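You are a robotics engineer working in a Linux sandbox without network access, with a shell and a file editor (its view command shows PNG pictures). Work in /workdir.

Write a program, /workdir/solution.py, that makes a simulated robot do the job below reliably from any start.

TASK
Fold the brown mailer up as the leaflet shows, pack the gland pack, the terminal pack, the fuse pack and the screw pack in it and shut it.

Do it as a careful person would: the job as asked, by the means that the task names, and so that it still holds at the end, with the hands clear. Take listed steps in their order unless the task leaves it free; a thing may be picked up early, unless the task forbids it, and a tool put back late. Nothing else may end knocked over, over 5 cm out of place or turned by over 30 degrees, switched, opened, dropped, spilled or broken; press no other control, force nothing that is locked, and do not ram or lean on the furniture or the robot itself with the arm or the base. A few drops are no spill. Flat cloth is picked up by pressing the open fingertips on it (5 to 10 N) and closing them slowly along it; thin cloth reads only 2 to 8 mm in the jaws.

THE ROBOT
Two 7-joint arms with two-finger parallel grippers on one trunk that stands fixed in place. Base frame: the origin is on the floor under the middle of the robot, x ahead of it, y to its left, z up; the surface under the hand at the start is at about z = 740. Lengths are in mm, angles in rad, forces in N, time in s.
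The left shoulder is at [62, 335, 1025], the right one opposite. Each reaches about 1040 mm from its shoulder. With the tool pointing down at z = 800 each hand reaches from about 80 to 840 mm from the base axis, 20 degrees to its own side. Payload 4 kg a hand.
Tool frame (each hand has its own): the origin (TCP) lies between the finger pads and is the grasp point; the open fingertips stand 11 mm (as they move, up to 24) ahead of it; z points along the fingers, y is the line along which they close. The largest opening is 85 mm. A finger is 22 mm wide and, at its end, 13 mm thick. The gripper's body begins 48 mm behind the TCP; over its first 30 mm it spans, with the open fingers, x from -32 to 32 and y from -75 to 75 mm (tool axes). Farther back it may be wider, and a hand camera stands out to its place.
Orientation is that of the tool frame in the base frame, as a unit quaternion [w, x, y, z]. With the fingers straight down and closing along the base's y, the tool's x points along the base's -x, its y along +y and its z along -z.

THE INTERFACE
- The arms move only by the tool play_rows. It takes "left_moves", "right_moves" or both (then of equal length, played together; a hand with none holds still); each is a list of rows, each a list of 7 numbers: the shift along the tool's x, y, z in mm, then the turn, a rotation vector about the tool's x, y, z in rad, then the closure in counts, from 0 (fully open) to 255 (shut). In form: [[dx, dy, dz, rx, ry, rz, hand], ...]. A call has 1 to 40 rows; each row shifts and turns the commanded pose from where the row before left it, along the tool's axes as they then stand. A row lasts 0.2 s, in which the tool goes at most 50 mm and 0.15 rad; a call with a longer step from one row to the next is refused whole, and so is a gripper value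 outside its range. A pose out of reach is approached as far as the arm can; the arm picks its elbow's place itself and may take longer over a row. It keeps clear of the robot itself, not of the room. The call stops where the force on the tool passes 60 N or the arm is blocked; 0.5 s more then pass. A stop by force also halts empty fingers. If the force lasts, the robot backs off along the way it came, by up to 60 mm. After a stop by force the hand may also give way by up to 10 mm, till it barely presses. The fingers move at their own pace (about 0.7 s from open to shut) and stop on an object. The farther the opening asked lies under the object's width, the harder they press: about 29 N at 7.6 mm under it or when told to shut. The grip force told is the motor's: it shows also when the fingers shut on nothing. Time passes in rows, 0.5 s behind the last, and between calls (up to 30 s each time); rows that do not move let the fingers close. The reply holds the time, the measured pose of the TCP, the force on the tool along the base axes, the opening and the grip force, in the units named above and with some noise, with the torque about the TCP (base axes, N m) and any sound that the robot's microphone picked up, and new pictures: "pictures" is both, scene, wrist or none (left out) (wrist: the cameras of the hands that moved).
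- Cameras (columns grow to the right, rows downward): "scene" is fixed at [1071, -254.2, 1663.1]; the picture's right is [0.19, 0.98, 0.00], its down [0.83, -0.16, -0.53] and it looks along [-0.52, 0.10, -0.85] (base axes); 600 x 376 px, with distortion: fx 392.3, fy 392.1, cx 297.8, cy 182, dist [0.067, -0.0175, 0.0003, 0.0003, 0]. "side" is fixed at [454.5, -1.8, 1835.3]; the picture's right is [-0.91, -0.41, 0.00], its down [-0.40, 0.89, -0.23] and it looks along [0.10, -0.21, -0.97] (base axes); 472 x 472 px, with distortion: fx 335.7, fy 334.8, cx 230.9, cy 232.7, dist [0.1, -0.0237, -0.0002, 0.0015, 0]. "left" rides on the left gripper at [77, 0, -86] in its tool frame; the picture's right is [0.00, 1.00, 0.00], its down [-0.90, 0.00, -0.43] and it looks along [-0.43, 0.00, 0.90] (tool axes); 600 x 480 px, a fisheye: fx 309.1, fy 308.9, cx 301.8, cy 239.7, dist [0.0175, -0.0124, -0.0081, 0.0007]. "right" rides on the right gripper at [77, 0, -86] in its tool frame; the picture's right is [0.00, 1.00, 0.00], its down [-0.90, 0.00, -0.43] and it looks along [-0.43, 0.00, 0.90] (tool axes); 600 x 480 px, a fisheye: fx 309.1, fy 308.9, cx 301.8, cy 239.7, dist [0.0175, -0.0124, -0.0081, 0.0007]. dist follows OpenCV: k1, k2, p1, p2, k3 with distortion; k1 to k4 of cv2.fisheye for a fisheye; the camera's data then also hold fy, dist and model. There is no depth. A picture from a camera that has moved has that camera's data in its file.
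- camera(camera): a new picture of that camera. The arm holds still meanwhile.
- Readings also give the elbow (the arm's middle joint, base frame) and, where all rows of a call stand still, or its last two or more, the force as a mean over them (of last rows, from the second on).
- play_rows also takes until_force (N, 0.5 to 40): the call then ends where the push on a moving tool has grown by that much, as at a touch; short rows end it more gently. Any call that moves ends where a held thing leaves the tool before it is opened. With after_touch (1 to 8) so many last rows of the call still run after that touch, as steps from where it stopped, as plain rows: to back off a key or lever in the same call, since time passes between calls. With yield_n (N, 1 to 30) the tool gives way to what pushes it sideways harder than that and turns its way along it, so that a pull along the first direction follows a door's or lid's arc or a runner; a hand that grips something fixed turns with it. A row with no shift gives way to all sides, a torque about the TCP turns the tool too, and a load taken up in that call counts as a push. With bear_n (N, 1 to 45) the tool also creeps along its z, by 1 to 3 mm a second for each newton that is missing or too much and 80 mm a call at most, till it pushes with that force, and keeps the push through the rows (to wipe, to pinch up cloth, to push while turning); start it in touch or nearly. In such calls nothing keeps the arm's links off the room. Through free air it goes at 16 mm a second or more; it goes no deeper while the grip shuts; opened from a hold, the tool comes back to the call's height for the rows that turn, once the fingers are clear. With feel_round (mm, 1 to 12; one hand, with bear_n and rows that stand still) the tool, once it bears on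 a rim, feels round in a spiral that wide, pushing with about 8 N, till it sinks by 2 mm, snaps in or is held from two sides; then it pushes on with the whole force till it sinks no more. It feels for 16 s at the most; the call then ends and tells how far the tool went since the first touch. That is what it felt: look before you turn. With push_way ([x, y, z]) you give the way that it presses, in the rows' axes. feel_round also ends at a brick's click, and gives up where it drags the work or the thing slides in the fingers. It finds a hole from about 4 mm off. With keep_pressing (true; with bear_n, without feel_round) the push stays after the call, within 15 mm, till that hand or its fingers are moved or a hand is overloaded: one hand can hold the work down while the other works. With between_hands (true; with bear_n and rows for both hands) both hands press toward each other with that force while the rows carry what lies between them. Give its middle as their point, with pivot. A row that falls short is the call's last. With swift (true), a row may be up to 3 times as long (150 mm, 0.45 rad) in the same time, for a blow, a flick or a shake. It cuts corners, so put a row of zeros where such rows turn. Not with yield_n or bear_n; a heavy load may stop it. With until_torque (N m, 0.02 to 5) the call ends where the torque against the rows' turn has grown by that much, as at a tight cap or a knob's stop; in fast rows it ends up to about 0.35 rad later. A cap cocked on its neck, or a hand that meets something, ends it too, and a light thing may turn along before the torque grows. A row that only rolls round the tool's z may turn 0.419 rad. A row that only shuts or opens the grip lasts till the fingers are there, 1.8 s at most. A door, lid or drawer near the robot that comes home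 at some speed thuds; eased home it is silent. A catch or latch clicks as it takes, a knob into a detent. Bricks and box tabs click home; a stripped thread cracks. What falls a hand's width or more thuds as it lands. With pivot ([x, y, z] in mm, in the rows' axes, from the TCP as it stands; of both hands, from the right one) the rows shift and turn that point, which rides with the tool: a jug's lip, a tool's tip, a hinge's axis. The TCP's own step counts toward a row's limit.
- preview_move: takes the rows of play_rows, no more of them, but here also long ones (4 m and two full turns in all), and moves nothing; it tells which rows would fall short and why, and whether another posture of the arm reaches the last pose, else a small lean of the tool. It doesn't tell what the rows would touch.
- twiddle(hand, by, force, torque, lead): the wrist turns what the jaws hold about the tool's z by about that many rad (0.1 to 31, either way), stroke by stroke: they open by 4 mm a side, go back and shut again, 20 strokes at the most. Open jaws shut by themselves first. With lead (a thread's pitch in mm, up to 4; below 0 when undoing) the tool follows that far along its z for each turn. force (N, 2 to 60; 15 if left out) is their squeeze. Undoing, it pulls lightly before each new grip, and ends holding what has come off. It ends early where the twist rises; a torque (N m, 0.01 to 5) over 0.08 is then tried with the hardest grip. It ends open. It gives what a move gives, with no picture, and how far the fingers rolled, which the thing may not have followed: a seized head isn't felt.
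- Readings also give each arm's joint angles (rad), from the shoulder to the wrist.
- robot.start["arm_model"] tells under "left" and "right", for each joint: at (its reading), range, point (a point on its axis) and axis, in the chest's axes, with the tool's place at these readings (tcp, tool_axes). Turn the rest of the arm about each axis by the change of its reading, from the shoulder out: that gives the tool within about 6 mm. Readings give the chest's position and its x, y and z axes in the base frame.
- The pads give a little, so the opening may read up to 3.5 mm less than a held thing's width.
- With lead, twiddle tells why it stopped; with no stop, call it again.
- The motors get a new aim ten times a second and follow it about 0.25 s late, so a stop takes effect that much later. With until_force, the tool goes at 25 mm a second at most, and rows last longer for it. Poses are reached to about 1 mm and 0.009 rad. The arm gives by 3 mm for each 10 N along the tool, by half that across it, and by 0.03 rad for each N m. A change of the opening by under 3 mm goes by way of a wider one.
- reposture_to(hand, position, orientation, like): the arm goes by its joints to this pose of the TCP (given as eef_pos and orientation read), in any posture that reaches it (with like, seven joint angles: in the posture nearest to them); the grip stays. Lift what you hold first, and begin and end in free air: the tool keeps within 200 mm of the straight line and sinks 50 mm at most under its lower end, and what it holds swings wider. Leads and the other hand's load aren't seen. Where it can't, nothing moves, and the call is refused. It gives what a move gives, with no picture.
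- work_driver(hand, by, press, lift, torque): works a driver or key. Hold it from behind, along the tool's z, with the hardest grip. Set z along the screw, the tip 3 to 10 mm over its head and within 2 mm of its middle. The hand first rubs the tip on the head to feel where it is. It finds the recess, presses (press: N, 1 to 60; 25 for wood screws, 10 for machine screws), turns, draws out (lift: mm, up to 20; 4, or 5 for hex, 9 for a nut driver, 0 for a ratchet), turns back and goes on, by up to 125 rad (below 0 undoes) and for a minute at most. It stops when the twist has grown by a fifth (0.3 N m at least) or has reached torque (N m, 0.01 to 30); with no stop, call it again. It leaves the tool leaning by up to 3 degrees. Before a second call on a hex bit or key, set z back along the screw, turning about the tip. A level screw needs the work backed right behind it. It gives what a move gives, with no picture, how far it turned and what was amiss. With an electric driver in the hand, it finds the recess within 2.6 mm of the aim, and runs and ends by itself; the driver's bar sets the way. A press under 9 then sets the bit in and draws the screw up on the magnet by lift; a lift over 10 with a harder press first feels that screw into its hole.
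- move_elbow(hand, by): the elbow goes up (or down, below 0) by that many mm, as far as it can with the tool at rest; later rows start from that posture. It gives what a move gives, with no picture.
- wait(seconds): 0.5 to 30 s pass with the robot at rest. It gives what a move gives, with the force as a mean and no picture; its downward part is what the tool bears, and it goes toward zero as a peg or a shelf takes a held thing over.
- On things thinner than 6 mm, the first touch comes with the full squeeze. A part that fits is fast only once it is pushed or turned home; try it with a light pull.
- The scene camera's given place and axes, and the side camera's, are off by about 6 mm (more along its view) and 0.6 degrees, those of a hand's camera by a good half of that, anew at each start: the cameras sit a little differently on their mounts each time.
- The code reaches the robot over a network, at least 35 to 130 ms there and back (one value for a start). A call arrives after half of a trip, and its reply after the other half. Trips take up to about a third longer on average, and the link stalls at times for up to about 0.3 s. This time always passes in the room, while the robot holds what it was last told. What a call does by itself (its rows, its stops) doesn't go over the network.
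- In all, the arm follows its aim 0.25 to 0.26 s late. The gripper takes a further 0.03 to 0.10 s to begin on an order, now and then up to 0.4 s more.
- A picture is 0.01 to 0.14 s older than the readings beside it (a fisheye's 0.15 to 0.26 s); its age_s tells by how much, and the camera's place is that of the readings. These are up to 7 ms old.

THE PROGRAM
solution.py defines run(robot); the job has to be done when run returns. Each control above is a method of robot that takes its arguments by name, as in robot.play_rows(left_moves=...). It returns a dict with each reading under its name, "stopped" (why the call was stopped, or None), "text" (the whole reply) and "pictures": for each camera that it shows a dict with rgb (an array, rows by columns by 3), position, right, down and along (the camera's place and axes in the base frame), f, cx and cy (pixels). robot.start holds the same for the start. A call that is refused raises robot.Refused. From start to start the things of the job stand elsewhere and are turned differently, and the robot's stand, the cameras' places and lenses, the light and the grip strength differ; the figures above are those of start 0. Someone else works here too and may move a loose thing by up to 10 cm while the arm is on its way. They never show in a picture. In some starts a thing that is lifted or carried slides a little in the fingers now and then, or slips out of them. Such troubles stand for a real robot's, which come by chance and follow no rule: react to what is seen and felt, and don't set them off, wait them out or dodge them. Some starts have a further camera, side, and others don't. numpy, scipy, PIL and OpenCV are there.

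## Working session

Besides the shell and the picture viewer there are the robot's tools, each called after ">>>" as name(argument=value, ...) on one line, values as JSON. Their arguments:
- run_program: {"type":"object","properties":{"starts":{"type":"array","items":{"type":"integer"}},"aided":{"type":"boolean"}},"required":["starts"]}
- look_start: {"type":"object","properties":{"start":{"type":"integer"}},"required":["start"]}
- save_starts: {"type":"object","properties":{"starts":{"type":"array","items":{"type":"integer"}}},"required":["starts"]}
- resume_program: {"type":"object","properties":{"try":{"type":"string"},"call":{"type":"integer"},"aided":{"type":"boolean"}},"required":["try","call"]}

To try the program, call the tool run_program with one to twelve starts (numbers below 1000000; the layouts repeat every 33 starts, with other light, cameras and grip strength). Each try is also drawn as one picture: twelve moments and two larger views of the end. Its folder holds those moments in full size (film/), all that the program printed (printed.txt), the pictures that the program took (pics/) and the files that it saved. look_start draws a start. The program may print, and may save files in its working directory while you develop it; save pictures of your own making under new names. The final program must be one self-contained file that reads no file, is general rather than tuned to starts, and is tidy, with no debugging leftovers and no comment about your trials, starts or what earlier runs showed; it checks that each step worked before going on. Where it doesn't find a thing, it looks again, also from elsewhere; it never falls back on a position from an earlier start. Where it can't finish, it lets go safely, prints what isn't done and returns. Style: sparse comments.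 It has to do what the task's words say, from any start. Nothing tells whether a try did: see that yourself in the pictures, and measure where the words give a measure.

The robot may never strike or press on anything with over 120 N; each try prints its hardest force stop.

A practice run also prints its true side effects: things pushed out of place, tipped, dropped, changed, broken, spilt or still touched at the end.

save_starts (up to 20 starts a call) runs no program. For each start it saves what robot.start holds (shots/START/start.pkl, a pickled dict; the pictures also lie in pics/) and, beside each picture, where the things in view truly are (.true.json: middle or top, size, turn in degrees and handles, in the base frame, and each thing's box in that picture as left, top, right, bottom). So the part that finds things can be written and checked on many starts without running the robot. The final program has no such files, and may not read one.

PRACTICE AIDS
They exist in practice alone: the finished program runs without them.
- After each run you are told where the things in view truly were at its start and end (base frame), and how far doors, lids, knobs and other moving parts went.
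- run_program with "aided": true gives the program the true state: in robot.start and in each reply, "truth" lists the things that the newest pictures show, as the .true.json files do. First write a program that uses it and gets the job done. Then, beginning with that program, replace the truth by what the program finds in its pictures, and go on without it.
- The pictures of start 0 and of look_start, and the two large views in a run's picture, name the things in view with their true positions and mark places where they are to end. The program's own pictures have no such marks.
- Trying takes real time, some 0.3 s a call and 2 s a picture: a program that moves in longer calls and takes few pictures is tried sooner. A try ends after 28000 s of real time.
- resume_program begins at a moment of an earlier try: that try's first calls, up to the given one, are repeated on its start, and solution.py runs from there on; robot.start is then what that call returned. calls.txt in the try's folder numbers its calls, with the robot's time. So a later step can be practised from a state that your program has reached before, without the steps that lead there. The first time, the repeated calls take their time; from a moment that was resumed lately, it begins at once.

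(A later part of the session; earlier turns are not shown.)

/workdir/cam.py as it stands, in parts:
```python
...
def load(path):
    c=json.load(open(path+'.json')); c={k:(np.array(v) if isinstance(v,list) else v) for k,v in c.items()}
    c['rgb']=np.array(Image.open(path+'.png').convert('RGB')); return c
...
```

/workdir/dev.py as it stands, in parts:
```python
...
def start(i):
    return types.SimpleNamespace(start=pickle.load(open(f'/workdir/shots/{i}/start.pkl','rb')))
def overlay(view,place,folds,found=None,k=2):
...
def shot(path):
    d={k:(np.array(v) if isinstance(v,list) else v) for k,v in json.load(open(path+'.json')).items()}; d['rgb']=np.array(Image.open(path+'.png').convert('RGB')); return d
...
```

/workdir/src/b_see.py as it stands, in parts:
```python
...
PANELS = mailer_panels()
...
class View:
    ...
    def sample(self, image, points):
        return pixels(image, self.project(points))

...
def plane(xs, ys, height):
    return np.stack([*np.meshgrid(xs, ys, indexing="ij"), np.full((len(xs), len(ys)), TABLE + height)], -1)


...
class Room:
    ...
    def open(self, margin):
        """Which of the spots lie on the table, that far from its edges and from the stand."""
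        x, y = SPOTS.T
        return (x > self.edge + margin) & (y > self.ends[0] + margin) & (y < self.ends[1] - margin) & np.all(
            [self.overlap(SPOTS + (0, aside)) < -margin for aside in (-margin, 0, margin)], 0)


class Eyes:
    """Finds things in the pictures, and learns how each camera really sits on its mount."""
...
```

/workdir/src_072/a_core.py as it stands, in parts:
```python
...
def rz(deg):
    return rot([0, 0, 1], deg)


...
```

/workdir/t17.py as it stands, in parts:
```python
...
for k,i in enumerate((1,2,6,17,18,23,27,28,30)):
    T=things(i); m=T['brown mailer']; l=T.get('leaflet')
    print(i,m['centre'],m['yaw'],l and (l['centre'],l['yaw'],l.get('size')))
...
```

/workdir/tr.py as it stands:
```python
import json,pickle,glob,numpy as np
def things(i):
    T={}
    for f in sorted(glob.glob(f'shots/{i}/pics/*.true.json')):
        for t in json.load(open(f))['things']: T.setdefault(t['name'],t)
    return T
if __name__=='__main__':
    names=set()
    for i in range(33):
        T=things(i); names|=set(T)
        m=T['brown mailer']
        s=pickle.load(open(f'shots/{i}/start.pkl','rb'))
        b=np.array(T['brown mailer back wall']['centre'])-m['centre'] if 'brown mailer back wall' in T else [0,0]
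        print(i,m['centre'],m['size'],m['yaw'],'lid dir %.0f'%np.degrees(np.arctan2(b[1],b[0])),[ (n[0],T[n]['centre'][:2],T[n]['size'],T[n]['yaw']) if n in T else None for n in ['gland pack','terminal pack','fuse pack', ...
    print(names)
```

```bash
cd /workdir && cat src/c_fold.py src/d_pack.py
```

```text
HAND = {1: "left", -1: "right"}
FRONT, BACK, OUT, IN = -90, 90, 0, 180
TIP, OPEN_TIP = 24.0, 11.0
SWING = 40


def counts(width):
    return round(255 * (1 - width / 85))


def tip(width):
    return TIP - (TIP - OPEN_TIP) * (width / 85) ** 2.3


class Folder:
    """Works on the mailer in its own frame: u along its length, v toward the lid, z up from the table.
    Side +1 is the left hand's; places and azimuths are written for it and mirrored for side -1."""

    def __init__(self, arms):
        self.arms = arms
        self.centre, self.yaw = np.array([510.0, 0, TABLE]), 90.0

    def pose(self, side, point, az=FRONT, lean=0, toward=OUT, of=(0, 0, TIP), push=None):
        """The pose that has the tool's point `of` at `point` while it pushes with a force."""
        Q, mirror = rz(self.yaw), np.array([side, 1.0, 1])
        if side < 0:
            az, toward = 180 - az, 180 - toward
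        R = Q @ tool(az, lean, toward)
        p = self.centre + Q @ (mirror * point) - R @ (np.array([1.0, side, 1]) * of)
        if push is not None:
            p = p + self.arms.give(HAND[side], Q @ (mirror * push), R)
        return p, R

    def felt(self, side):
        return np.array([side, 1.0, 1]) * (rz(self.yaw).T @ self.arms.force(HAND[side]))

    def where(self, side, of=(0, 0, TIP)):
        p, R = self.arms.pose(HAND[side])
        return np.array([side, 1.0, 1]) * (rz(self.yaw).T @ (p + R @ (np.array([1.0, side, 1]) * of) - self.centre))

    def go(self, side, *path, **options):
        self.arms.move({HAND[side]: list(path)}, **options)

    def pinch(self, poses):
        self.arms.move({HAND[s]: [pose + (SHUT,)] for s, pose in poses.items()}, hold=4)
        if not all(1.4 < self.arms.opening(HAND[s]) < 5.5 for s in poses):
            raise Trouble("the fingers missed the card")

    def press(self, side, u, v, force, **how):
        self.go(side, self.pose(side, (u, v, 8), **how))
        self.go(side, self.pose(side, (u, v, 3), push=(0, 0, -force), **how), step=8, hold=2)

    def unpress(self, side, u, v, height, **how):
        self.go(side, self.pose(side, (u, v, 5), **how), self.pose(side, (u, v, height), **how))

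    def front_wall(self, top):
        s, toe, u = 1, (-11, 0, TIP), 28
        hold = dict(lean=28, of=(0, 6.3, TIP))

        def edge(a, u, drop, force=0, lean=0):
            c, n = cs(a)
            return self.pose(s, (u, -64 - 63.2 * c - 1.5 * n, 1.5 + 63.2 * n - 1.5 * c - drop), lean=lean, of=toe,
                             push=(0, force * c, force * (0.25 * c - n) * (a > 0)))

        def face(a, u, lean):
            c, n = cs(a)
            return self.pose(s, (u, -64 - 48 * c - 1.5 * n, 1.5 + 48 * n - 1.5 * c), lean=lean, of=toe)

        self.arms.move({HAND[-s]: [self.pose(-s, (25, 32, 40), **hold) + (SHUT,)],
                        HAND[s]: [self.pose(s, (u, -135, 40), of=toe) + (SHUT,)]})
        self.press(-s, 25, 32, 35, **hold)
        self.go(s, self.pose(s, (u, -132, 6), of=toe), self.pose(s, (u, -131, -1), of=toe), step=20)
        self.go(s, edge(0, u, 1.5, 14), step=4); self.show("push")
        self.go(s, *[edge(a, u, 1.5, 14) for a in (3, 6, 9, 13, 17, 21, 25, 29)]); self.show("lift1")
        self.go(s, edge(27, u, 1.5, 2), self.pose(s, (u, -133, 24), of=toe), self.pose(s, (u, -131, 0), of=toe), step=20); self.show("rel")
        self.go(s, edge(0, u, 1.5, 12), step=4)
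        self.go(s, *[edge(a, u, d, f) for a, d, f in ((9, 7, 12), (15, 7, 12), (21, 7, 12), (28, 7, 12), (35, 7, 12), (42, 7, 11), (48, 10, 7), (55, 12, 4))]); self.show("lift2")
        self.go(s, edge(62, 40, 12, 3), edge(70, 55, 12, 3), edge(80, 70, 12, 3), face(90, 75, 0), *[face(a, 75, min(12, (a - 90) / 3)) for a in range(100, top + 1, 10)], hold=2); self.show("top")
        self.arms.wait(5)
        self.go(s, *[face(a, 75, 12) for a in range(top - 15, 60, -15)], self.pose(s, (75, -110, 90), lean=12, of=toe)); self.show("away")
        self.unpress(-s, 25, 32, 110, **hold)

    def hold_flap(self, side):
        how = dict(az=OUT, lean=20, of=(11, 0, OPEN_TIP))
        self.go(side, self.pose(side, (215, 0, 100), **how) + (OPEN,))
        self.press(side, 215, 0, 32, **how)

    def free_flap(self, side):
        self.unpress(side, 215, 0, 100, az=OUT, lean=20, of=(11, 0, OPEN_TIP))

    def back_wall(self, top):
        s, toe, u = 1, (11, 0, TIP), -40

        def edge(a, force, back=0, up=0):
            """The finger's side takes the tuck flap's edge, which overhangs the table, 20 mm from its tip."""
            c, n = cs(a)
            return self.pose(s, (u, 64 + 244 * c + 1.5 * n + back, 244 * n + up), lean=np.interp(a, (15, 45), (20, 0)), toward=BACK,
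                             of=(11, 0, TIP - 20), push=(0, -force * c, -force * n))

        def face(a, r=215):
            c, n = cs(a)
            return self.pose(s, (u, 64 + r * c + 1.5 * n, 1.5 + r * n - 1.5 * c), of=toe)

        self.hold_flap(-s)
        self.go(s, self.pose(s, (150, 200, 270), of=toe) + (SHUT,), edge(0, 0, 14, 120), edge(0, 0, 14, 24))
        self.go(s, edge(0, 0, 5), edge(0, 3), step=6); self.show("push")
        self.go(s, *[edge(a, 3) for a in range(3, 16, 3)]); self.show("15")
        self.go(s, *[edge(a, 3) for a in range(20, 46, 5)]); self.show("45")
        self.go(s, *[edge(a, 0) for a in range(50, 81, 6)], face(90))
        self.go(s, *[face(a) for a in range(96, 133, 6)], face(134, 170), face(131, 110), face(127, 60), face(127, 48), *[face(a, 48) for a in range(135, top + 1, 5)], hold=2); self.show("top")
        self.arms.wait(15); self.show("dwell")
        self.go(s, face(140, 48), face(125, 48), face(124, 110), face(124, 215), *[face(a) for a in range(116, 89, -8)], edge(80, 0), edge(70, 0), self.pose(s, (210, 170, 215))); self.show("away")
        self.free_flap(-s)

    def at_ear(self, s, end, a, z=None, out=0):
        """The fingertip low on an ear's outer face, with the hand leaned away from it."""
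        c, n = cs(a)
        az, tilt = FRONT, 26 * np.array([n, end * c])
        z = z or np.interp(a, (10, 40), (15, 24 if end < 0 else 16))
        if end > 0:
            az = np.interp(a, (0, 80), (OUT, FRONT))
            tilt = tilt * 0.65 + [np.interp(a, (-30, 20, 120), (48, 33, 0)), np.interp(a, (20, 70, 150), (0, -12, 0))]
        else:
            tilt[1] = np.clip(tilt[1], -12, 6)
        off = 1.5 + 10 * np.abs(cs(az + end * a)).sum()
        point = 100 + (45 + out) * c + off * n, end * (64.5 - (45 + out) * n + off * c), z
        return self.pose(s, point, az=az, lean=np.hypot(*tilt), toward=np.degrees(np.arctan2(tilt[1], tilt[0])))

    def ears(self, s, top):
        def fold(end, first):
            self.go(s, *[self.at_ear(s, end, a) for a in range(first, top + 1, 10)])
            self.arms.wait(6); self.show("ear")

        self.go(s, self.pose(s, (215, 130, 130), az=OUT, lean=35) + (SHUT,), self.pose(s, (170, 120, 40), az=OUT, lean=35))
        fold(1, -30)
        self.go(s, self.at_ear(s, 1, 145), self.at_ear(s, 1, 130), self.at_ear(s, 1, 125, out=35), self.at_ear(s, 1, 125, 85, out=35)); self.show("back ear")
        self.go(s, self.pose(s, (150, -40, 90), lean=15), self.at_ear(s, -1, -40, 80))
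        fold(-1, -40)
        self.go(s, *[self.at_ear(s, -1, a) for a in range(top - 15, 70, -15)], self.at_ear(s, -1, 80, 90)); self.show("ears")

    def behind_wing(self, s, u, v, z=135):
        return self.pose(s, (u, v, z), az=OUT, lean=45) + (SHUT,)

    def prop_back(self, s):
        """Pushes the back wall upright by the lid's wing."""
        self.go(s, self.behind_wing(s, 190, 0, 120), self.behind_wing(s, 190, 145), self.behind_wing(s, 136, 145))
        self.go(s, self.behind_wing(s, 136, 79), step=12, hold=3); self.show("nudge")
        self.go(s, self.behind_wing(s, 136, 105), self.behind_wing(s, 200, 105), step=20); self.show("nudged")

    def on_front(self, s, z=32, force=0):
        """Astride the front wall, which then leans out by three degrees."""
        return self.pose(s, (42, -62.5 - 1.5 - 0.052 * z, z), az=OUT, lean=20.2, toward=-8.5, push=(0, 0, -force))

    def hold_front(self, s):
        self.go(s, self.on_front(s, 95) + (counts(45),))
        self.go(s, self.on_front(s), step=25)
        self.pinch({s: self.on_front(s)})
        self.go(s, self.on_front(s, force=12), step=3); self.show("pinch %.1f" % self.arms.opening(HAND[s]))

    def free_front(self, s):
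        self.go(s, self.on_front(s))
        self.go(s, self.on_front(s) + (counts(35),), hold=2)
        self.go(s, self.on_front(s, 95), self.pose(s, (190, -50, 130), az=OUT, lean=15))

    def drag(self, s, y):
        """Slides the mailer sideways by its front wall."""
        self.go(s, self.on_front(s, 110) + (counts(45),))
        self.go(s, self.on_front(s, 42), step=25)
        self.pinch({s: self.on_front(s, 42)})
        self.centre[1] = y
        self.go(s, self.on_front(s, 42), step=12, hold=1); self.show("dragged")
        self.go(s, self.on_front(s, 42) + (counts(35),), hold=2)
        self.go(s, self.on_front(s, 110))

    def astride(self, s, u, z, width, lean=0, v=0, force=0):
        """The inner fingertip at u, the outer one beyond the side wall."""
        return self.pose(s, (u, v, z), lean=lean, toward=FRONT, of=(0, width / 2, tip(width)), push=(0, 0, -force)) + (counts(width),)

    def tipped(self, s, deg):
        """The hand on the front wall, with the mailer tipped about the foot of this hand's side wall."""
        (p, R), Q = self.on_front(s), rz(self.yaw)
        turn, pivot = rot(s * Q[:, 1], deg), self.centre + s * 103.2 * Q[:, 0]
        return pivot + turn @ (p - pivot), turn @ R

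    def side_wall(self, s):
        gap = 54

        def under(a, back=0):
            """The fingers' side touches the flap's edge, 20 mm from their tip."""
            c, n = cs(a)
            az, width = np.interp(a, (54, 86), (OUT, FRONT)), np.interp(a, (78, 94), (0, gap))
            off = np.abs(cs(az)) @ (11, 11) + width / 2
            lean, overlap = np.interp(a, (14, 54), (45, 0)), np.interp(a, (54, 94), (20, 26))
            p, R = self.pose(s, (104.7 + 130 * c + off * cs(lean)[0] + back, 0, 130 * n - off * cs(lean)[1]), az=az, lean=lean, of=(0, 0, tip(width) - overlap))
            return p, R, counts(width)

        def over(b):
            c, n = cs(b)
            r = np.interp(b, (10, 90), (39, 36))
            return self.astride(s, 103.2 - r * n + 7 * c, 65 + r * c + 1.5 * n, gap)

        self.go(s, self.pose(s, (290, 0, 80), az=OUT, lean=45) + (SHUT,), under(14, 22))
        self.go(-s, self.tipped(-s, 4), self.tipped(-s, 8), turn=0.04); self.show("tipped")
        self.go(s, under(14), step=20)
        self.go(-s, self.tipped(-s, 4), self.on_front(-s), self.on_front(-s, force=12), turn=0.04); self.show("under")
        self.go(s, *[under(a) for a in range(18, 55, 4)]); self.show("54")
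        self.go(s, *[under(a) for a in range(58, 95, 4)]); self.show("94")
        self.go(s, *[over(b) for b in range(15, 46, 10)]); self.show("45")
        self.go(s, *[over(b) for b in range(60, 91, 15)]); self.show("90")

    def lock_side(self, s):
        self.go(s, *[self.astride(s, *at) for at in ((60, 60, 54), (64, 50, 50), (69, 40, 44), (71, 28, 39), (71, 18, 38), (71, 9, 38))], step=8, until_force=12); self.show("down")
        self.go(s, *[self.astride(s, *at) for at in ((77, 9, 30), (83, 10, 23), (88, 11, 17), (92, 12, 12), (94, 13, 8))], hold=2); self.show("closed %.1f" % self.arms.opening(HAND[s]))
        self.go(s, self.astride(s, 95.7, 13, 9)[:2] + (SHUT,), hold=2); self.show("shut %.1f" % self.arms.opening(HAND[s]))
        if self.arms.opening(HAND[s]) > 16:
            raise Trouble("the inner wall didn't come down")
        self.go(s, self.astride(s, 95.7, 12, 9, force=14)[:2] + (SHUT,), step=3, hold=1); self.show("push %.1f" % self.arms.opening(HAND[s]))
        self.go(s, self.astride(s, 89, 8, 22), hold=3); self.show("open")
        self.go(s, self.astride(s, 89, 85, 22))

    def seat_side(self, s, clicks):
        """Presses on the wall's top till both tabs have clicked home."""
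        for v in (0, 30, -30):
            self.go(s, self.pose(s, (99, v, 100)) + (SHUT,), hold=2)
            self.go(s, self.pose(s, (99, v, 71)), step=8)
            self.go(s, self.pose(s, (99, v, 66), push=(0, 0, -32)), step=4, hold=2); self.show("pressed")
            self.go(s, self.pose(s, (99, v, 100)))
            if self.arms.clicks >= clicks + 2:
                return

    def flatten_side(self, s):
        """Lays a side wall that has sprung half open flat again."""
        self.go(s, self.pose(s, (50, 0, 140)) + (SHUT,), self.pose(s, (50, 0, 68)))
        self.go(s, *[self.pose(s, (u, 0, z)) for u, z in ((115, 68), (160, 55), (195, 28), (212, 4))], step=15, hold=12); self.show("flat")
        self.go(s, self.pose(s, (212, 0, 110))); self.show("flattened")

    def on_wing(self, s, fold, shut, back=0, shift=(0, 0, 0), upright=0):
        """Holds a wing by its upper edge, folded by an angle, with the lid swung forward by another."""
        turn = rot([1, 0, 0], shut) @ rz(-fold)
        R = rot([1, 0, 0], -upright) @ turn @ tool(OUT)
        p = np.array([92, 66, 64.3]) + turn @ (44, 0, 78) + shift - (TIP + back) * R[:, 2]
        Q, mirror = rz(self.yaw), np.diag([s, 1.0, 1])
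        return self.centre + Q @ mirror @ p, Q @ mirror @ R @ np.diag([1.0, s, 1])

    def both(self, path, **options):
        self.arms.move({HAND[s]: path(s) for s in (1, -1)}, **options)

    def wings(self):
        self.both(lambda s: [self.on_wing(s, 0, 0, 70) + (counts(45),)])
        self.both(lambda s: [self.on_wing(s, 0, 0)], step=25)
        self.pinch({s: self.on_wing(s, 0, 0) for s in SIDES}); self.show("grip")
        self.centre[:2] = 470, 0
        self.both(lambda s: [self.on_wing(s, 0, 0)], step=12); self.show("drawn")
        self.both(lambda s: [self.on_wing(s, a, 0) for a in range(7, 96, 8)], hold=1); self.show("folded")
        self.both(lambda s: [self.on_wing(s, 95, a) for a in np.linspace(0, SWING, 9)[1:]] + [self.on_wing(s, 88, SWING)]); self.show("swung")

    def free_wing(self, s):
        self.go(s, self.on_wing(s, 88, SWING) + (counts(14),), hold=3); self.show("let go")
        self.go(s, self.on_wing(s, 88, SWING, shift=(0, -40, 6), upright=11), step=15)
        self.go(s, self.on_wing(s, 88, SWING, shift=(100, -40, 25), upright=25)); self.show("aside")

    def on_lid(self, s, shut, off=0):
        c, n = cs(shut)
        return self.pose(s, (55, 66 - 105 * n + (1.5 + off) * c, 64.3 + 105 * c + (1.5 + off) * n), lean=12, of=(11, 0, TIP)) + (SHUT,)

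    def on_side(self, s, z=66, force=0):
        return self.pose(s, (99.5, 0, z), az=OUT, lean=25, of=(-11, 0, OPEN_TIP), push=(0, 0, -force)) + (OPEN,)

    def lower_lid(self, s):
        self.free_wing(s)
        self.go(s, self.pose(s, (190, 30, 185), lean=12) + (SHUT,), self.on_lid(s, SWING, 40), self.on_lid(s, SWING, 8))
        self.go(s, self.on_lid(s, SWING, -2), step=5, hold=1); self.show("on lid")
        self.free_wing(-s)
        self.go(-s, self.pose(-s, (190, 0, 110), az=OUT, lean=25) + (OPEN,), self.on_side(-s, 85), self.on_side(-s, 70))
        self.go(-s, self.on_side(-s, force=36), step=5, hold=1); self.show("held")
        self.go(s, *[self.on_lid(s, a) for a in range(SWING + 6, 90, 6)], hold=1); self.show("down")
        self.go(s, *[self.on_lid(s, a) for a in range(82, 30, -8)], self.on_lid(s, 34, 30)); self.show("up")

    def at_tuck(self, s, v, z, push=None, lean=12):
        return self.pose(s, (-20, v, z), lean=lean, toward=FRONT, of=(-11, 0, TIP), push=push)

    def tuck(self, s):
        def face(shut, fold, force=0, r=45):
            (c, n), (c2, n2) = cs(shut), cs(shut + fold)
            off = np.interp(shut + fold, (45, 102), (11, 1.5))
            return self.at_tuck(s, 66 - 124.7 * n - r * n2 + off * c2, 64.3 + 124.7 * c + r * c2 + off * n2, (0, -force * c2, -force * n2))

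        def edge(v, z, force=4.5, overlap=14, lean=12):
            return self.at_tuck(s, v - 1.5 + np.tan(np.radians(lean)) * overlap, z - overlap, (0, force, 0), lean)

        self.go(s, self.at_tuck(s, 0, 225) + (SHUT,), face(40, 0))
        self.go(s, *[face(a, 0) for a in range(45, 88, 7)]); self.show("down")
        self.go(s, *[face(87, a, 4) for a in (12, 24, 34, 42, 50)], step=8); self.show("50")
        self.go(s, face(87, 50, 3, 57), edge(-97, 29, 3, 6), edge(-97, 29), step=6); self.show("edge")
        self.go(s, edge(-90, 42), edge(-82, 62), edge(-77, 88), step=7); self.show("up")
        self.go(s, edge(-55, 88, lean=17), edge(-28, 86, 3.5, lean=22), step=7); self.show("over")
        self.arms.wait(3); self.show("dwell")
        self.go(s, edge(-55, 87, 1, lean=18), edge(-75, 88, 0), edge(-100, 95, 0, lean=5), step=9); self.show("free")

    def tuck_in(self, s):
        def at(v, z, lean=25, force=0):
            return self.pose(s, (-20, v, z), az=OUT, lean=lean, toward=FRONT, of=(0, 25, tip(50)), push=(0, force, 0)) + (counts(50),)

        self.go(s, self.at_tuck(s, -100, 150, lean=0), self.at_tuck(s, -45, 180, lean=0), at(-66, 172, 0), at(-68, 145, 17))
        self.go(s, at(-62, 122), step=14); self.show("near")
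        self.go(s, at(-43, 102, force=2), step=6); self.show("face")
        self.go(s, at(-47, 88, force=2), at(-51, 74, force=2), step=5); self.show("in")
        self.go(s, at(-54, 71, 8, 2), turn=0.06, hold=1); self.show("deep")
        self.go(s, at(-66, 72, 8), at(-66, 130, 0), step=12); self.show("off")

    def press_lid(self, s):
        def at(v, z, force=0):
            return self.pose(s, (-10, v, z), az=OUT, push=(0, 0, -force)) + (SHUT,)

        self.go(s, at(-40, 130), hold=2)
        self.go(s, at(-42, 92), at(-44, 70), step=9); self.show("near")
        self.go(s, at(-44, 66.5, 2), step=4, hold=4); self.show("pressed")
        self.go(s, at(-44, 70), at(-44, 130)); self.show("off")
        self.go(-s, self.on_side(-s), self.on_side(-s, 110)); self.show("end")


SHOULDER = {"left": (62, 335, 1025), "right": (62, -335, 1025)}
BITE = 11


def reaching(hand, point, az, ahead):
    """The fingertips on a point and pointing down, or leaned toward the shoulder where it is far."""
    back = SHOULDER[hand] - np.add(point, (0, 0, 310))
    lean = max(0, np.linalg.norm(back) - 695) / 5.2
    R = tool(az, lean, np.degrees(np.arctan2(back[1], back[0])))
    return np.add(point, (0, 0, 10 * cs(lean)[1])) - ahead * R[:, 2], R


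class Grip:
    """A way to hold a pack: by its ends or across, and how far off its middle."""

    def __init__(self, hand, pack, across=False, off=0):
        self.hand, self.pack, self.across, self.off = hand, pack, across, off
        self.width, self.height = PACKS[pack][across], PACKS[pack][2]

    def azimuth(self, yaw):
        return wrap(yaw + (0 if self.across else 90), 180)

    def at(self, x, y, az, lift=0):
        """The pose that has the pack's underside that high over the table."""
        return reaching(self.hand, (x, y, TABLE + self.height - BITE + lift) + rz(az)[:, 0] * self.off, az, tip(self.width))

    def check(self, arms):
        if not self.width - 6 < arms.opening(self.hand) < self.width + 2.5:
            raise Trouble(f"the {self.pack} isn't held as it should be")

    def pick(self, arms, x, y, yaw, lift):
        hand, az = self.hand, self.azimuth(yaw)
        arms.go(hand, self.at(x, y, az, 55) + (counts(min(85, self.width + 30)),), turn=0.149)
        arms.go(hand, self.at(x, y, az, 22))
        arms.go(hand, self.at(x, y, az), step=8, until_force=9)
        arms.go(hand, self.at(x, y, az) + (SHUT,), hold=3)
        self.check(arms)
        arms.go(hand, self.at(x, y, az, lift), carrying=True)

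    def put(self, arms, x, y):
        arms.go(self.hand, self.at(x, y, 0, 35), self.at(x, y, 0, 12), carrying=True)
        self.check(arms)
        arms.go(self.hand, self.at(x, y, 0), step=6, hold=1, carrying=True)
        arms.go(self.hand, self.at(x, y, 0) + (counts(self.width + 12),), hold=3)
        arms.go(self.hand, self.at(x, y, 0, 100))

    def stow(self, folder, side, u, v):
        """Sets the pack in the mailer, tipped so that the hand clears the side wall."""
        arms, Q = folder.arms, rz(folder.yaw)
        foot = folder.centre + Q @ (side * (u - self.width / 2), v, 0)
        turn = rot(-side * Q[:, 1], np.degrees((18.5 + BITE - self.height) / (self.width + 32)))
        p, R = self.at(*(folder.centre + Q @ (side * u, v, 0))[:2], folder.yaw + FRONT)

        def at(out, forward, lift):
            return foot + turn @ (p - foot) + Q @ (side * out, -forward, lift), turn @ R

        arms.go(self.hand, at(150, 25 + v, 80), at(40, 25 + v, 80), at(0, 0, 70), carrying=True)
        self.check(arms)
        arms.go(self.hand, at(0, 0, 50), carrying=True)
        arms.go(self.hand, at(0, 0, 3), step=5, hold=1, carrying=True, until_force=12); folder.show("set")
        arms.go(self.hand, at(0, 0, 3) + (counts(self.width + 5),), hold=3)
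        arms.go(self.hand, at(0, 0, 70), at(60, 40 + v, 90), at(190, 50 + v, 100))
```

```bash
cd /workdir && ls runs | tail -45 | tr '\n' ' '; echo; for d in runs/067_*; do echo == $d; f=$(find $d -name log.txt); grep -E "^push|SEE|AGAIN|TROUBLE|held" $f | cut -c1-150 | awk 'NR<=6 || NR%3==0' | head -22; done; cat t19.py t21.py
```

```text
059_start13 060_start11 060_start2 060_start28 060_start32 060_start6 060_start9 061_start11 061_start2 061_start32 061_start6 062_start2 062_start27 062_start30 063_start27 064_start27 065_start27 066_start17 066_start2 066_start6 067_start17 067_start23 067_start30 067_start6 068_start0 068_start1 068_start15 068_start19 068_start24 068_start28 068_start3 068_start8 069_start13 069_start15 069_start24 069_start8 070_start13 070_start5 070_start8 070_start9 071_start10 071_start12 071_start4 071_start7 072_start10 
== runs/067_start17
SEE glance t10 (542.2 10.7 307.1) err (-2.8 6.7 0.1) n841 res0.95 u(0.3 0.3 0.1)  | true L=2
SEE glance t15 (533.7 13.6 307.6) err (-4.3 7.6 -0.4) n626 res0.87 u(0.4 0.4 0.1)  | true 
held t15  | 538,6,742 y-52 t0 | (-38.4 -71.4 4.0) (-8.2 4.0 40.6) | (-248.7 -108.4 196.1) (-0.7 -0.5 -0.5)
push -91 at -91 (-0.1 -0.5 0.3) (1.5 9.6 38.5) ([540.0, 9.0, 742.0], -50.0)
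push -77 at -76 (0.7 -0.2 -0.2) (1.5 8.4 36.3) ([540.0, 10.0, 742.0], -50.0)
push -63 at -64 (0.5 0.6 0.0) (2.4 7.6 35.9) ([541.0, 11.0, 742.0], -49.0)
push -21 at -23 (-6.7 -1.9 6.1) (4.9 9.2 36.5) ([543.0, 12.0, 742.0], -48.0)
== runs/067_start23
SEE glance t10 (516.5 -54.4 287.4) err (-3.5 -0.4 0.4) n850 res1.41 u(0.3 0.4 0.1)  | true 
SEE glance t14 (513.1 -51.5 286.8) err (-2.9 -0.5 -0.2) n715 res1.28 u(0.3 0.4 0.1)  | true 
held t14 F=1 | 516,-51,742 y-73 t1 | (-39.9 -76.6 3.2) (-1.5 -2.5 32.8) | (-266.4 9.2 196.8) (-0.1 0.5 0.7)
push -91 at -91 (-0.4 -0.9 0.6) (-1.8 5.2 36.9) ([518.0, -47.0, 742.0], -72.0)
push -77 at -78 (0.9 -0.1 0.0) (-2.0 6.1 36.8) ([518.0, -47.0, 742.0], -71.0)
push -63 at -63 (-0.4 -0.4 0.6) (-3.1 5.5 36.3) ([519.0, -47.0, 742.0], -71.0)
push -23 at -30 (-15.6 -0.9 4.1) (6.4 0.8 28.0) ([524.0, -47.0, 742.0], -71.0)
push -1 at -14 (-27.5 -0.9 9.1) (14.5 0.7 28.3) ([539.0, -47.0, 742.0], -70.0)
push 17 at 4 (-30.5 -1.2 11.2) (14.6 1.3 33.5) ([555.0, -46.0, 742.0], -70.0)
push 32 at 16 (-34.8 -2.0 11.5) (17.8 -0.4 33.7) ([567.0, -46.0, 742.0], -70.0)
push 48 at 48 (-0.1 -0.2 -0.5) (10.6 2.9 32.0) ([602.0, -48.0, 742.0], -71.0)
== runs/067_start30
SEE glance t11 (577.8 -106.4 252.8) err (-2.2 -2.4 -0.2) n812 res1.09 u(0.3 0.5 0.1)  | true 
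SEE glance t15 (578.1 -105.9 252.8) err (-1.9 -1.9 -0.2) n736 res1.02 u(0.3 0.5 0.1)  | true 
held t15  | 580,-104,742 y-107 t0 | (-242.6 -54.0 196.6) (-0.1 -0.0 -0.5) | (-46.8 -78.5 3.2) (-10.2 -4.3 39.0)
push -91 at -92 (0.7 0.0 0.1) (-6.6 -8.3 37.8) ([580.0, -103.0, 742.0], -107.0)
push -77 at -77 (0.4 0.0 -0.3) (-7.4 -9.2 39.1) ([580.0, -103.0, 742.0], -107.0)
push -63 at -63 (0.0 0.3 0.5) (-7.4 -7.8 38.0) ([580.0, -103.0, 742.0], -107.0)
push -25 at -36 (-22.4 3.1 5.9) (9.7 -2.4 32.3) ([589.0, -103.0, 742.0], -108.0)
push -8 at -24 (-31.4 3.9 8.0) (17.8 -2.5 32.3) ([600.0, -105.0, 742.0], -109.0)
push 6 at -9 (-31.2 1.8 7.6) (16.9 -3.2 32.0) ([615.0, -106.0, 742.0], -109.0)
== runs/067_start6
SEE glance t11 (592.8 98.4 239.2) err (-0.2 1.4 0.2) n815 res1.17 u(0.3 0.3 0.1)  | true rBE=1
SEE glance t16 (587.0 93.1 239.9) err (-1.0 1.1 0.9) n671 res1.31 u(0.4 0.4 0.1)  | true 
held t16  | 588,92,742 y-120 t0 | (-240.3 -124.5 196.8) (-0.2 0.3 0.3) | (-35.9 -74.9 3.8) (-6.2 0.1 36.9)
push -91 at -89 (0.7 -0.3 0.0) (-0.4 -4.7 36.1) ([590.0, 88.0, 742.0], -123.0)
push -77 at -78 (0.3 -0.5 0.5) (1.1 -4.3 35.7) ([591.0, 87.0, 742.0], -123.0)
push -63 at -62 (0.3 0.3 -0.1) (0.1 -4.1 33.7) ([591.0, 86.0, 742.0], -124.0)
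push -21 at -22 (-5.3 2.0 2.0) (1.9 -2.1 31.9) ([592.0, 83.0, 742.0], -125.0)
TROUBLE in test stopped in row 3 (right hand): the force on the tool passed its limit at 60 N (the readings are from after the stop); the commanded po
from dev import *
import sys
W=[]
for run in sys.argv[1:]:
    e,P=replay(run); cam='side' if any('side' in n for n in P) else 'scene'
    N=[n for n in P if cam in n]; V=[[v for v in e.first if v.camera==cam][0]]+[P[N[k]]() for k in (0,len(N)//2,-1)]
    row=[]
    for v in V:
        G=plane(np.arange(1050,350,-2),np.arange(350,-350,-2),2)
        im=np.uint8(np.dstack([v.sample(v.shot['rgb'][...,c],G) for c in range(3)])); cv2.putText(im,run,(10,25),0,.6,(255,255,0),2); row.append(im)
    W.append(np.hstack(row))
Image.fromarray(np.vstack(W)).save('v/a.png')
from dev import *
import sys,time
W=[]
for run in ('066_start2','066_start6','066_start17','068_start1','062_start27','068_start28','062_start30','071_start4','071_start12'):
    e,P=replay(run); N=[n for n in P if 8<=int(n[:3])<=16]
    V=[P[n]() for n in N]; t=time.time(); b=e.find_blank(V); room=Room(V,b)
    l=e.find_leaflet(V,[(room.stand+20,y,0) for y in (-120,120)]); print(run,b,l,'centre',l[:2]+96.5*np.array(cs(l[2])),'%.1f'%(time.time()-t))
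    v=V[-1]; G=plane(np.arange(1050,350,-2),np.arange(400,-400,-2),2)
    im=np.uint8(np.dstack([v.sample(v.shot['rgb'][...,c],G) for c in range(3)]))
    E=np.array([(0,210,0),(0,-210,0)])@rz(l[2]).T+(*l[:2],0); px=lambda P:np.int32(np.c_[400-P[:,1],1050-P[:,0]]*.5)
    cv2.polylines(im,[px(E)],0,(255,0,0)); W.append(im)
Image.fromarray(np.vstack([np.hstack(W[k:k+3]) for k in (0,3,6)])).save('v/a.png')
```

```bash
cd /workdir && cat dev.py && cat > t22.py <<'EOF'
from dev import *
import pickle,json,glob
W=[]
for i in (1,2,6,17,18,23,27,28,30):
    st=pickle.load(open(f'shots/{i}/start.pkl','rb'))
    class R: start=st
    e=Eyes(R); V=e.first
    tr={t['name']:t for f in glob.glob(f'shots/{i}/**/*.true.json',recursive=True) for t in (lambda d: d if isinstance(d,list) else d.get('things',d))(json.load(open(f)))}
    print(i,[(k,t.get('centre'),t.get('yaw'),t.get('size')) for k,t in tr.items() if 'leaf' in k or k=='brown mailer'])
    G=plane(np.arange(1100,250,-2),np.arange(450,-450,-2),2)
    v=[v for v in V if v.camera=='side'] or [v for v in V if v.camera=='scene']; v=v[0]
    im=np.uint8(np.dstack([v.sample(v.shot['rgb'][...,c],G) for c in range(3)])); cv2.putText(im,str(i),(10,25),0,.8,(255,255,0),2)
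    m=tr['brown mailer']; b=np.array([*m['centre'][:2],m['yaw']]); px=lambda P:np.int32(np.c_[450-P[:,1],1100-P[:,0]]*.5)
    for n,p in PANELS.items(): cv2.polylines(im,[px(np.array(p[3])@rz(b[2])[:2,:2].T+b[:2])],1,(0,255,255))
    W.append(im)
Image.fromarray(np.vstack([np.hstack(W[k:k+3]) for k in (0,3,6)])).save('v/a.png')
EOF
python3 t22.py
```

```text
import glob,pickle,numpy as np,types
exec(''.join(open(f).read() for f in sorted(glob.glob('/workdir/src/[a-x]*.py'))))
from tr import things
from PIL import Image
np.set_printoptions(suppress=True,precision=2,linewidth=200)
def start(i):
    return types.SimpleNamespace(start=pickle.load(open(f'/workdir/shots/{i}/start.pkl','rb')))
def overlay(view,place,folds,found=None,k=2):
    im=cv2.resize(view.shot['rgb'],None,fx=k,fy=k,interpolation=cv2.INTER_CUBIC)
    for n,(R,p) in frames(place,folds).items():
        for a in view.project(RIMS[n][0]@R.T+p): cv2.circle(im,tuple(np.int32((a+.5)*k-.5)),1,(0,0,255),-1)
    if found:
        F=frames(place,folds)
        for n,pts,nor,off in found:
            at=view.project(pts@F[n][0].T+F[n][1]); e=at+nor*(off-(at*nor).sum(1))[:,None]
            for a in e: cv2.circle(im,tuple(np.int32((a+.5)*k-.5)),1,(255,0,0),-1)
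    return im
import json,os
def shot(path):
    d={k:(np.array(v) if isinstance(v,list) else v) for k,v in json.load(open(path+'.json')).items()}; d['rgb']=np.array(Image.open(path+'.png').convert('RGB')); return d
def replay(run):
    d='/workdir/runs/%s/pics/'%run
    names=sorted(os.path.basename(f)[:-4] for f in glob.glob(d+'*.png'))
    pics={n[4:]:shot(d+n) for n in names if n.startswith('000')}
    eyes=Eyes(types.SimpleNamespace(start={'pictures':{k:pics[k] for k in ('scene','side','left','right') if k in pics}}))
    return eyes,{n:(lambda n=n:View(n[4:],shot(d+n),eyes)) for n in names if not n.startswith('000')}
1 [('brown mailer', [579.0, -134.0, 742.0], 13.0, [206.0, 128.0, 3.0])]
2 [('brown mailer', [541.0, -36.0, 743.0], -50.0, [206.0, 128.0, 3.0])]
6 [('brown mailer', [611.0, 115.0, 743.0], -126.0, [206.0, 128.0, 3.0])]
17 [('brown mailer', [562.0, -2.0, 742.0], -53.0, [206.0, 128.0, 3.0])]
18 [('brown mailer', [500.0, -7.0, 742.0], 18.0, [206.0, 128.0, 3.0])]
23 [('brown mailer', [520.0, -58.0, 742.0], -71.0, [206.0, 128.0, 3.0])]
27 [('brown mailer', [547.0, -57.0, 743.0], -90.0, [206.0, 128.0, 3.0])]
28 [('brown mailer', [580.0, -213.0, 741.0], -112.0, [206.0, 128.0, 3.0])]
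30 [('brown mailer', [580.0, -104.0, 742.0], -107.0, [206.0, 128.0, 3.0])]
```

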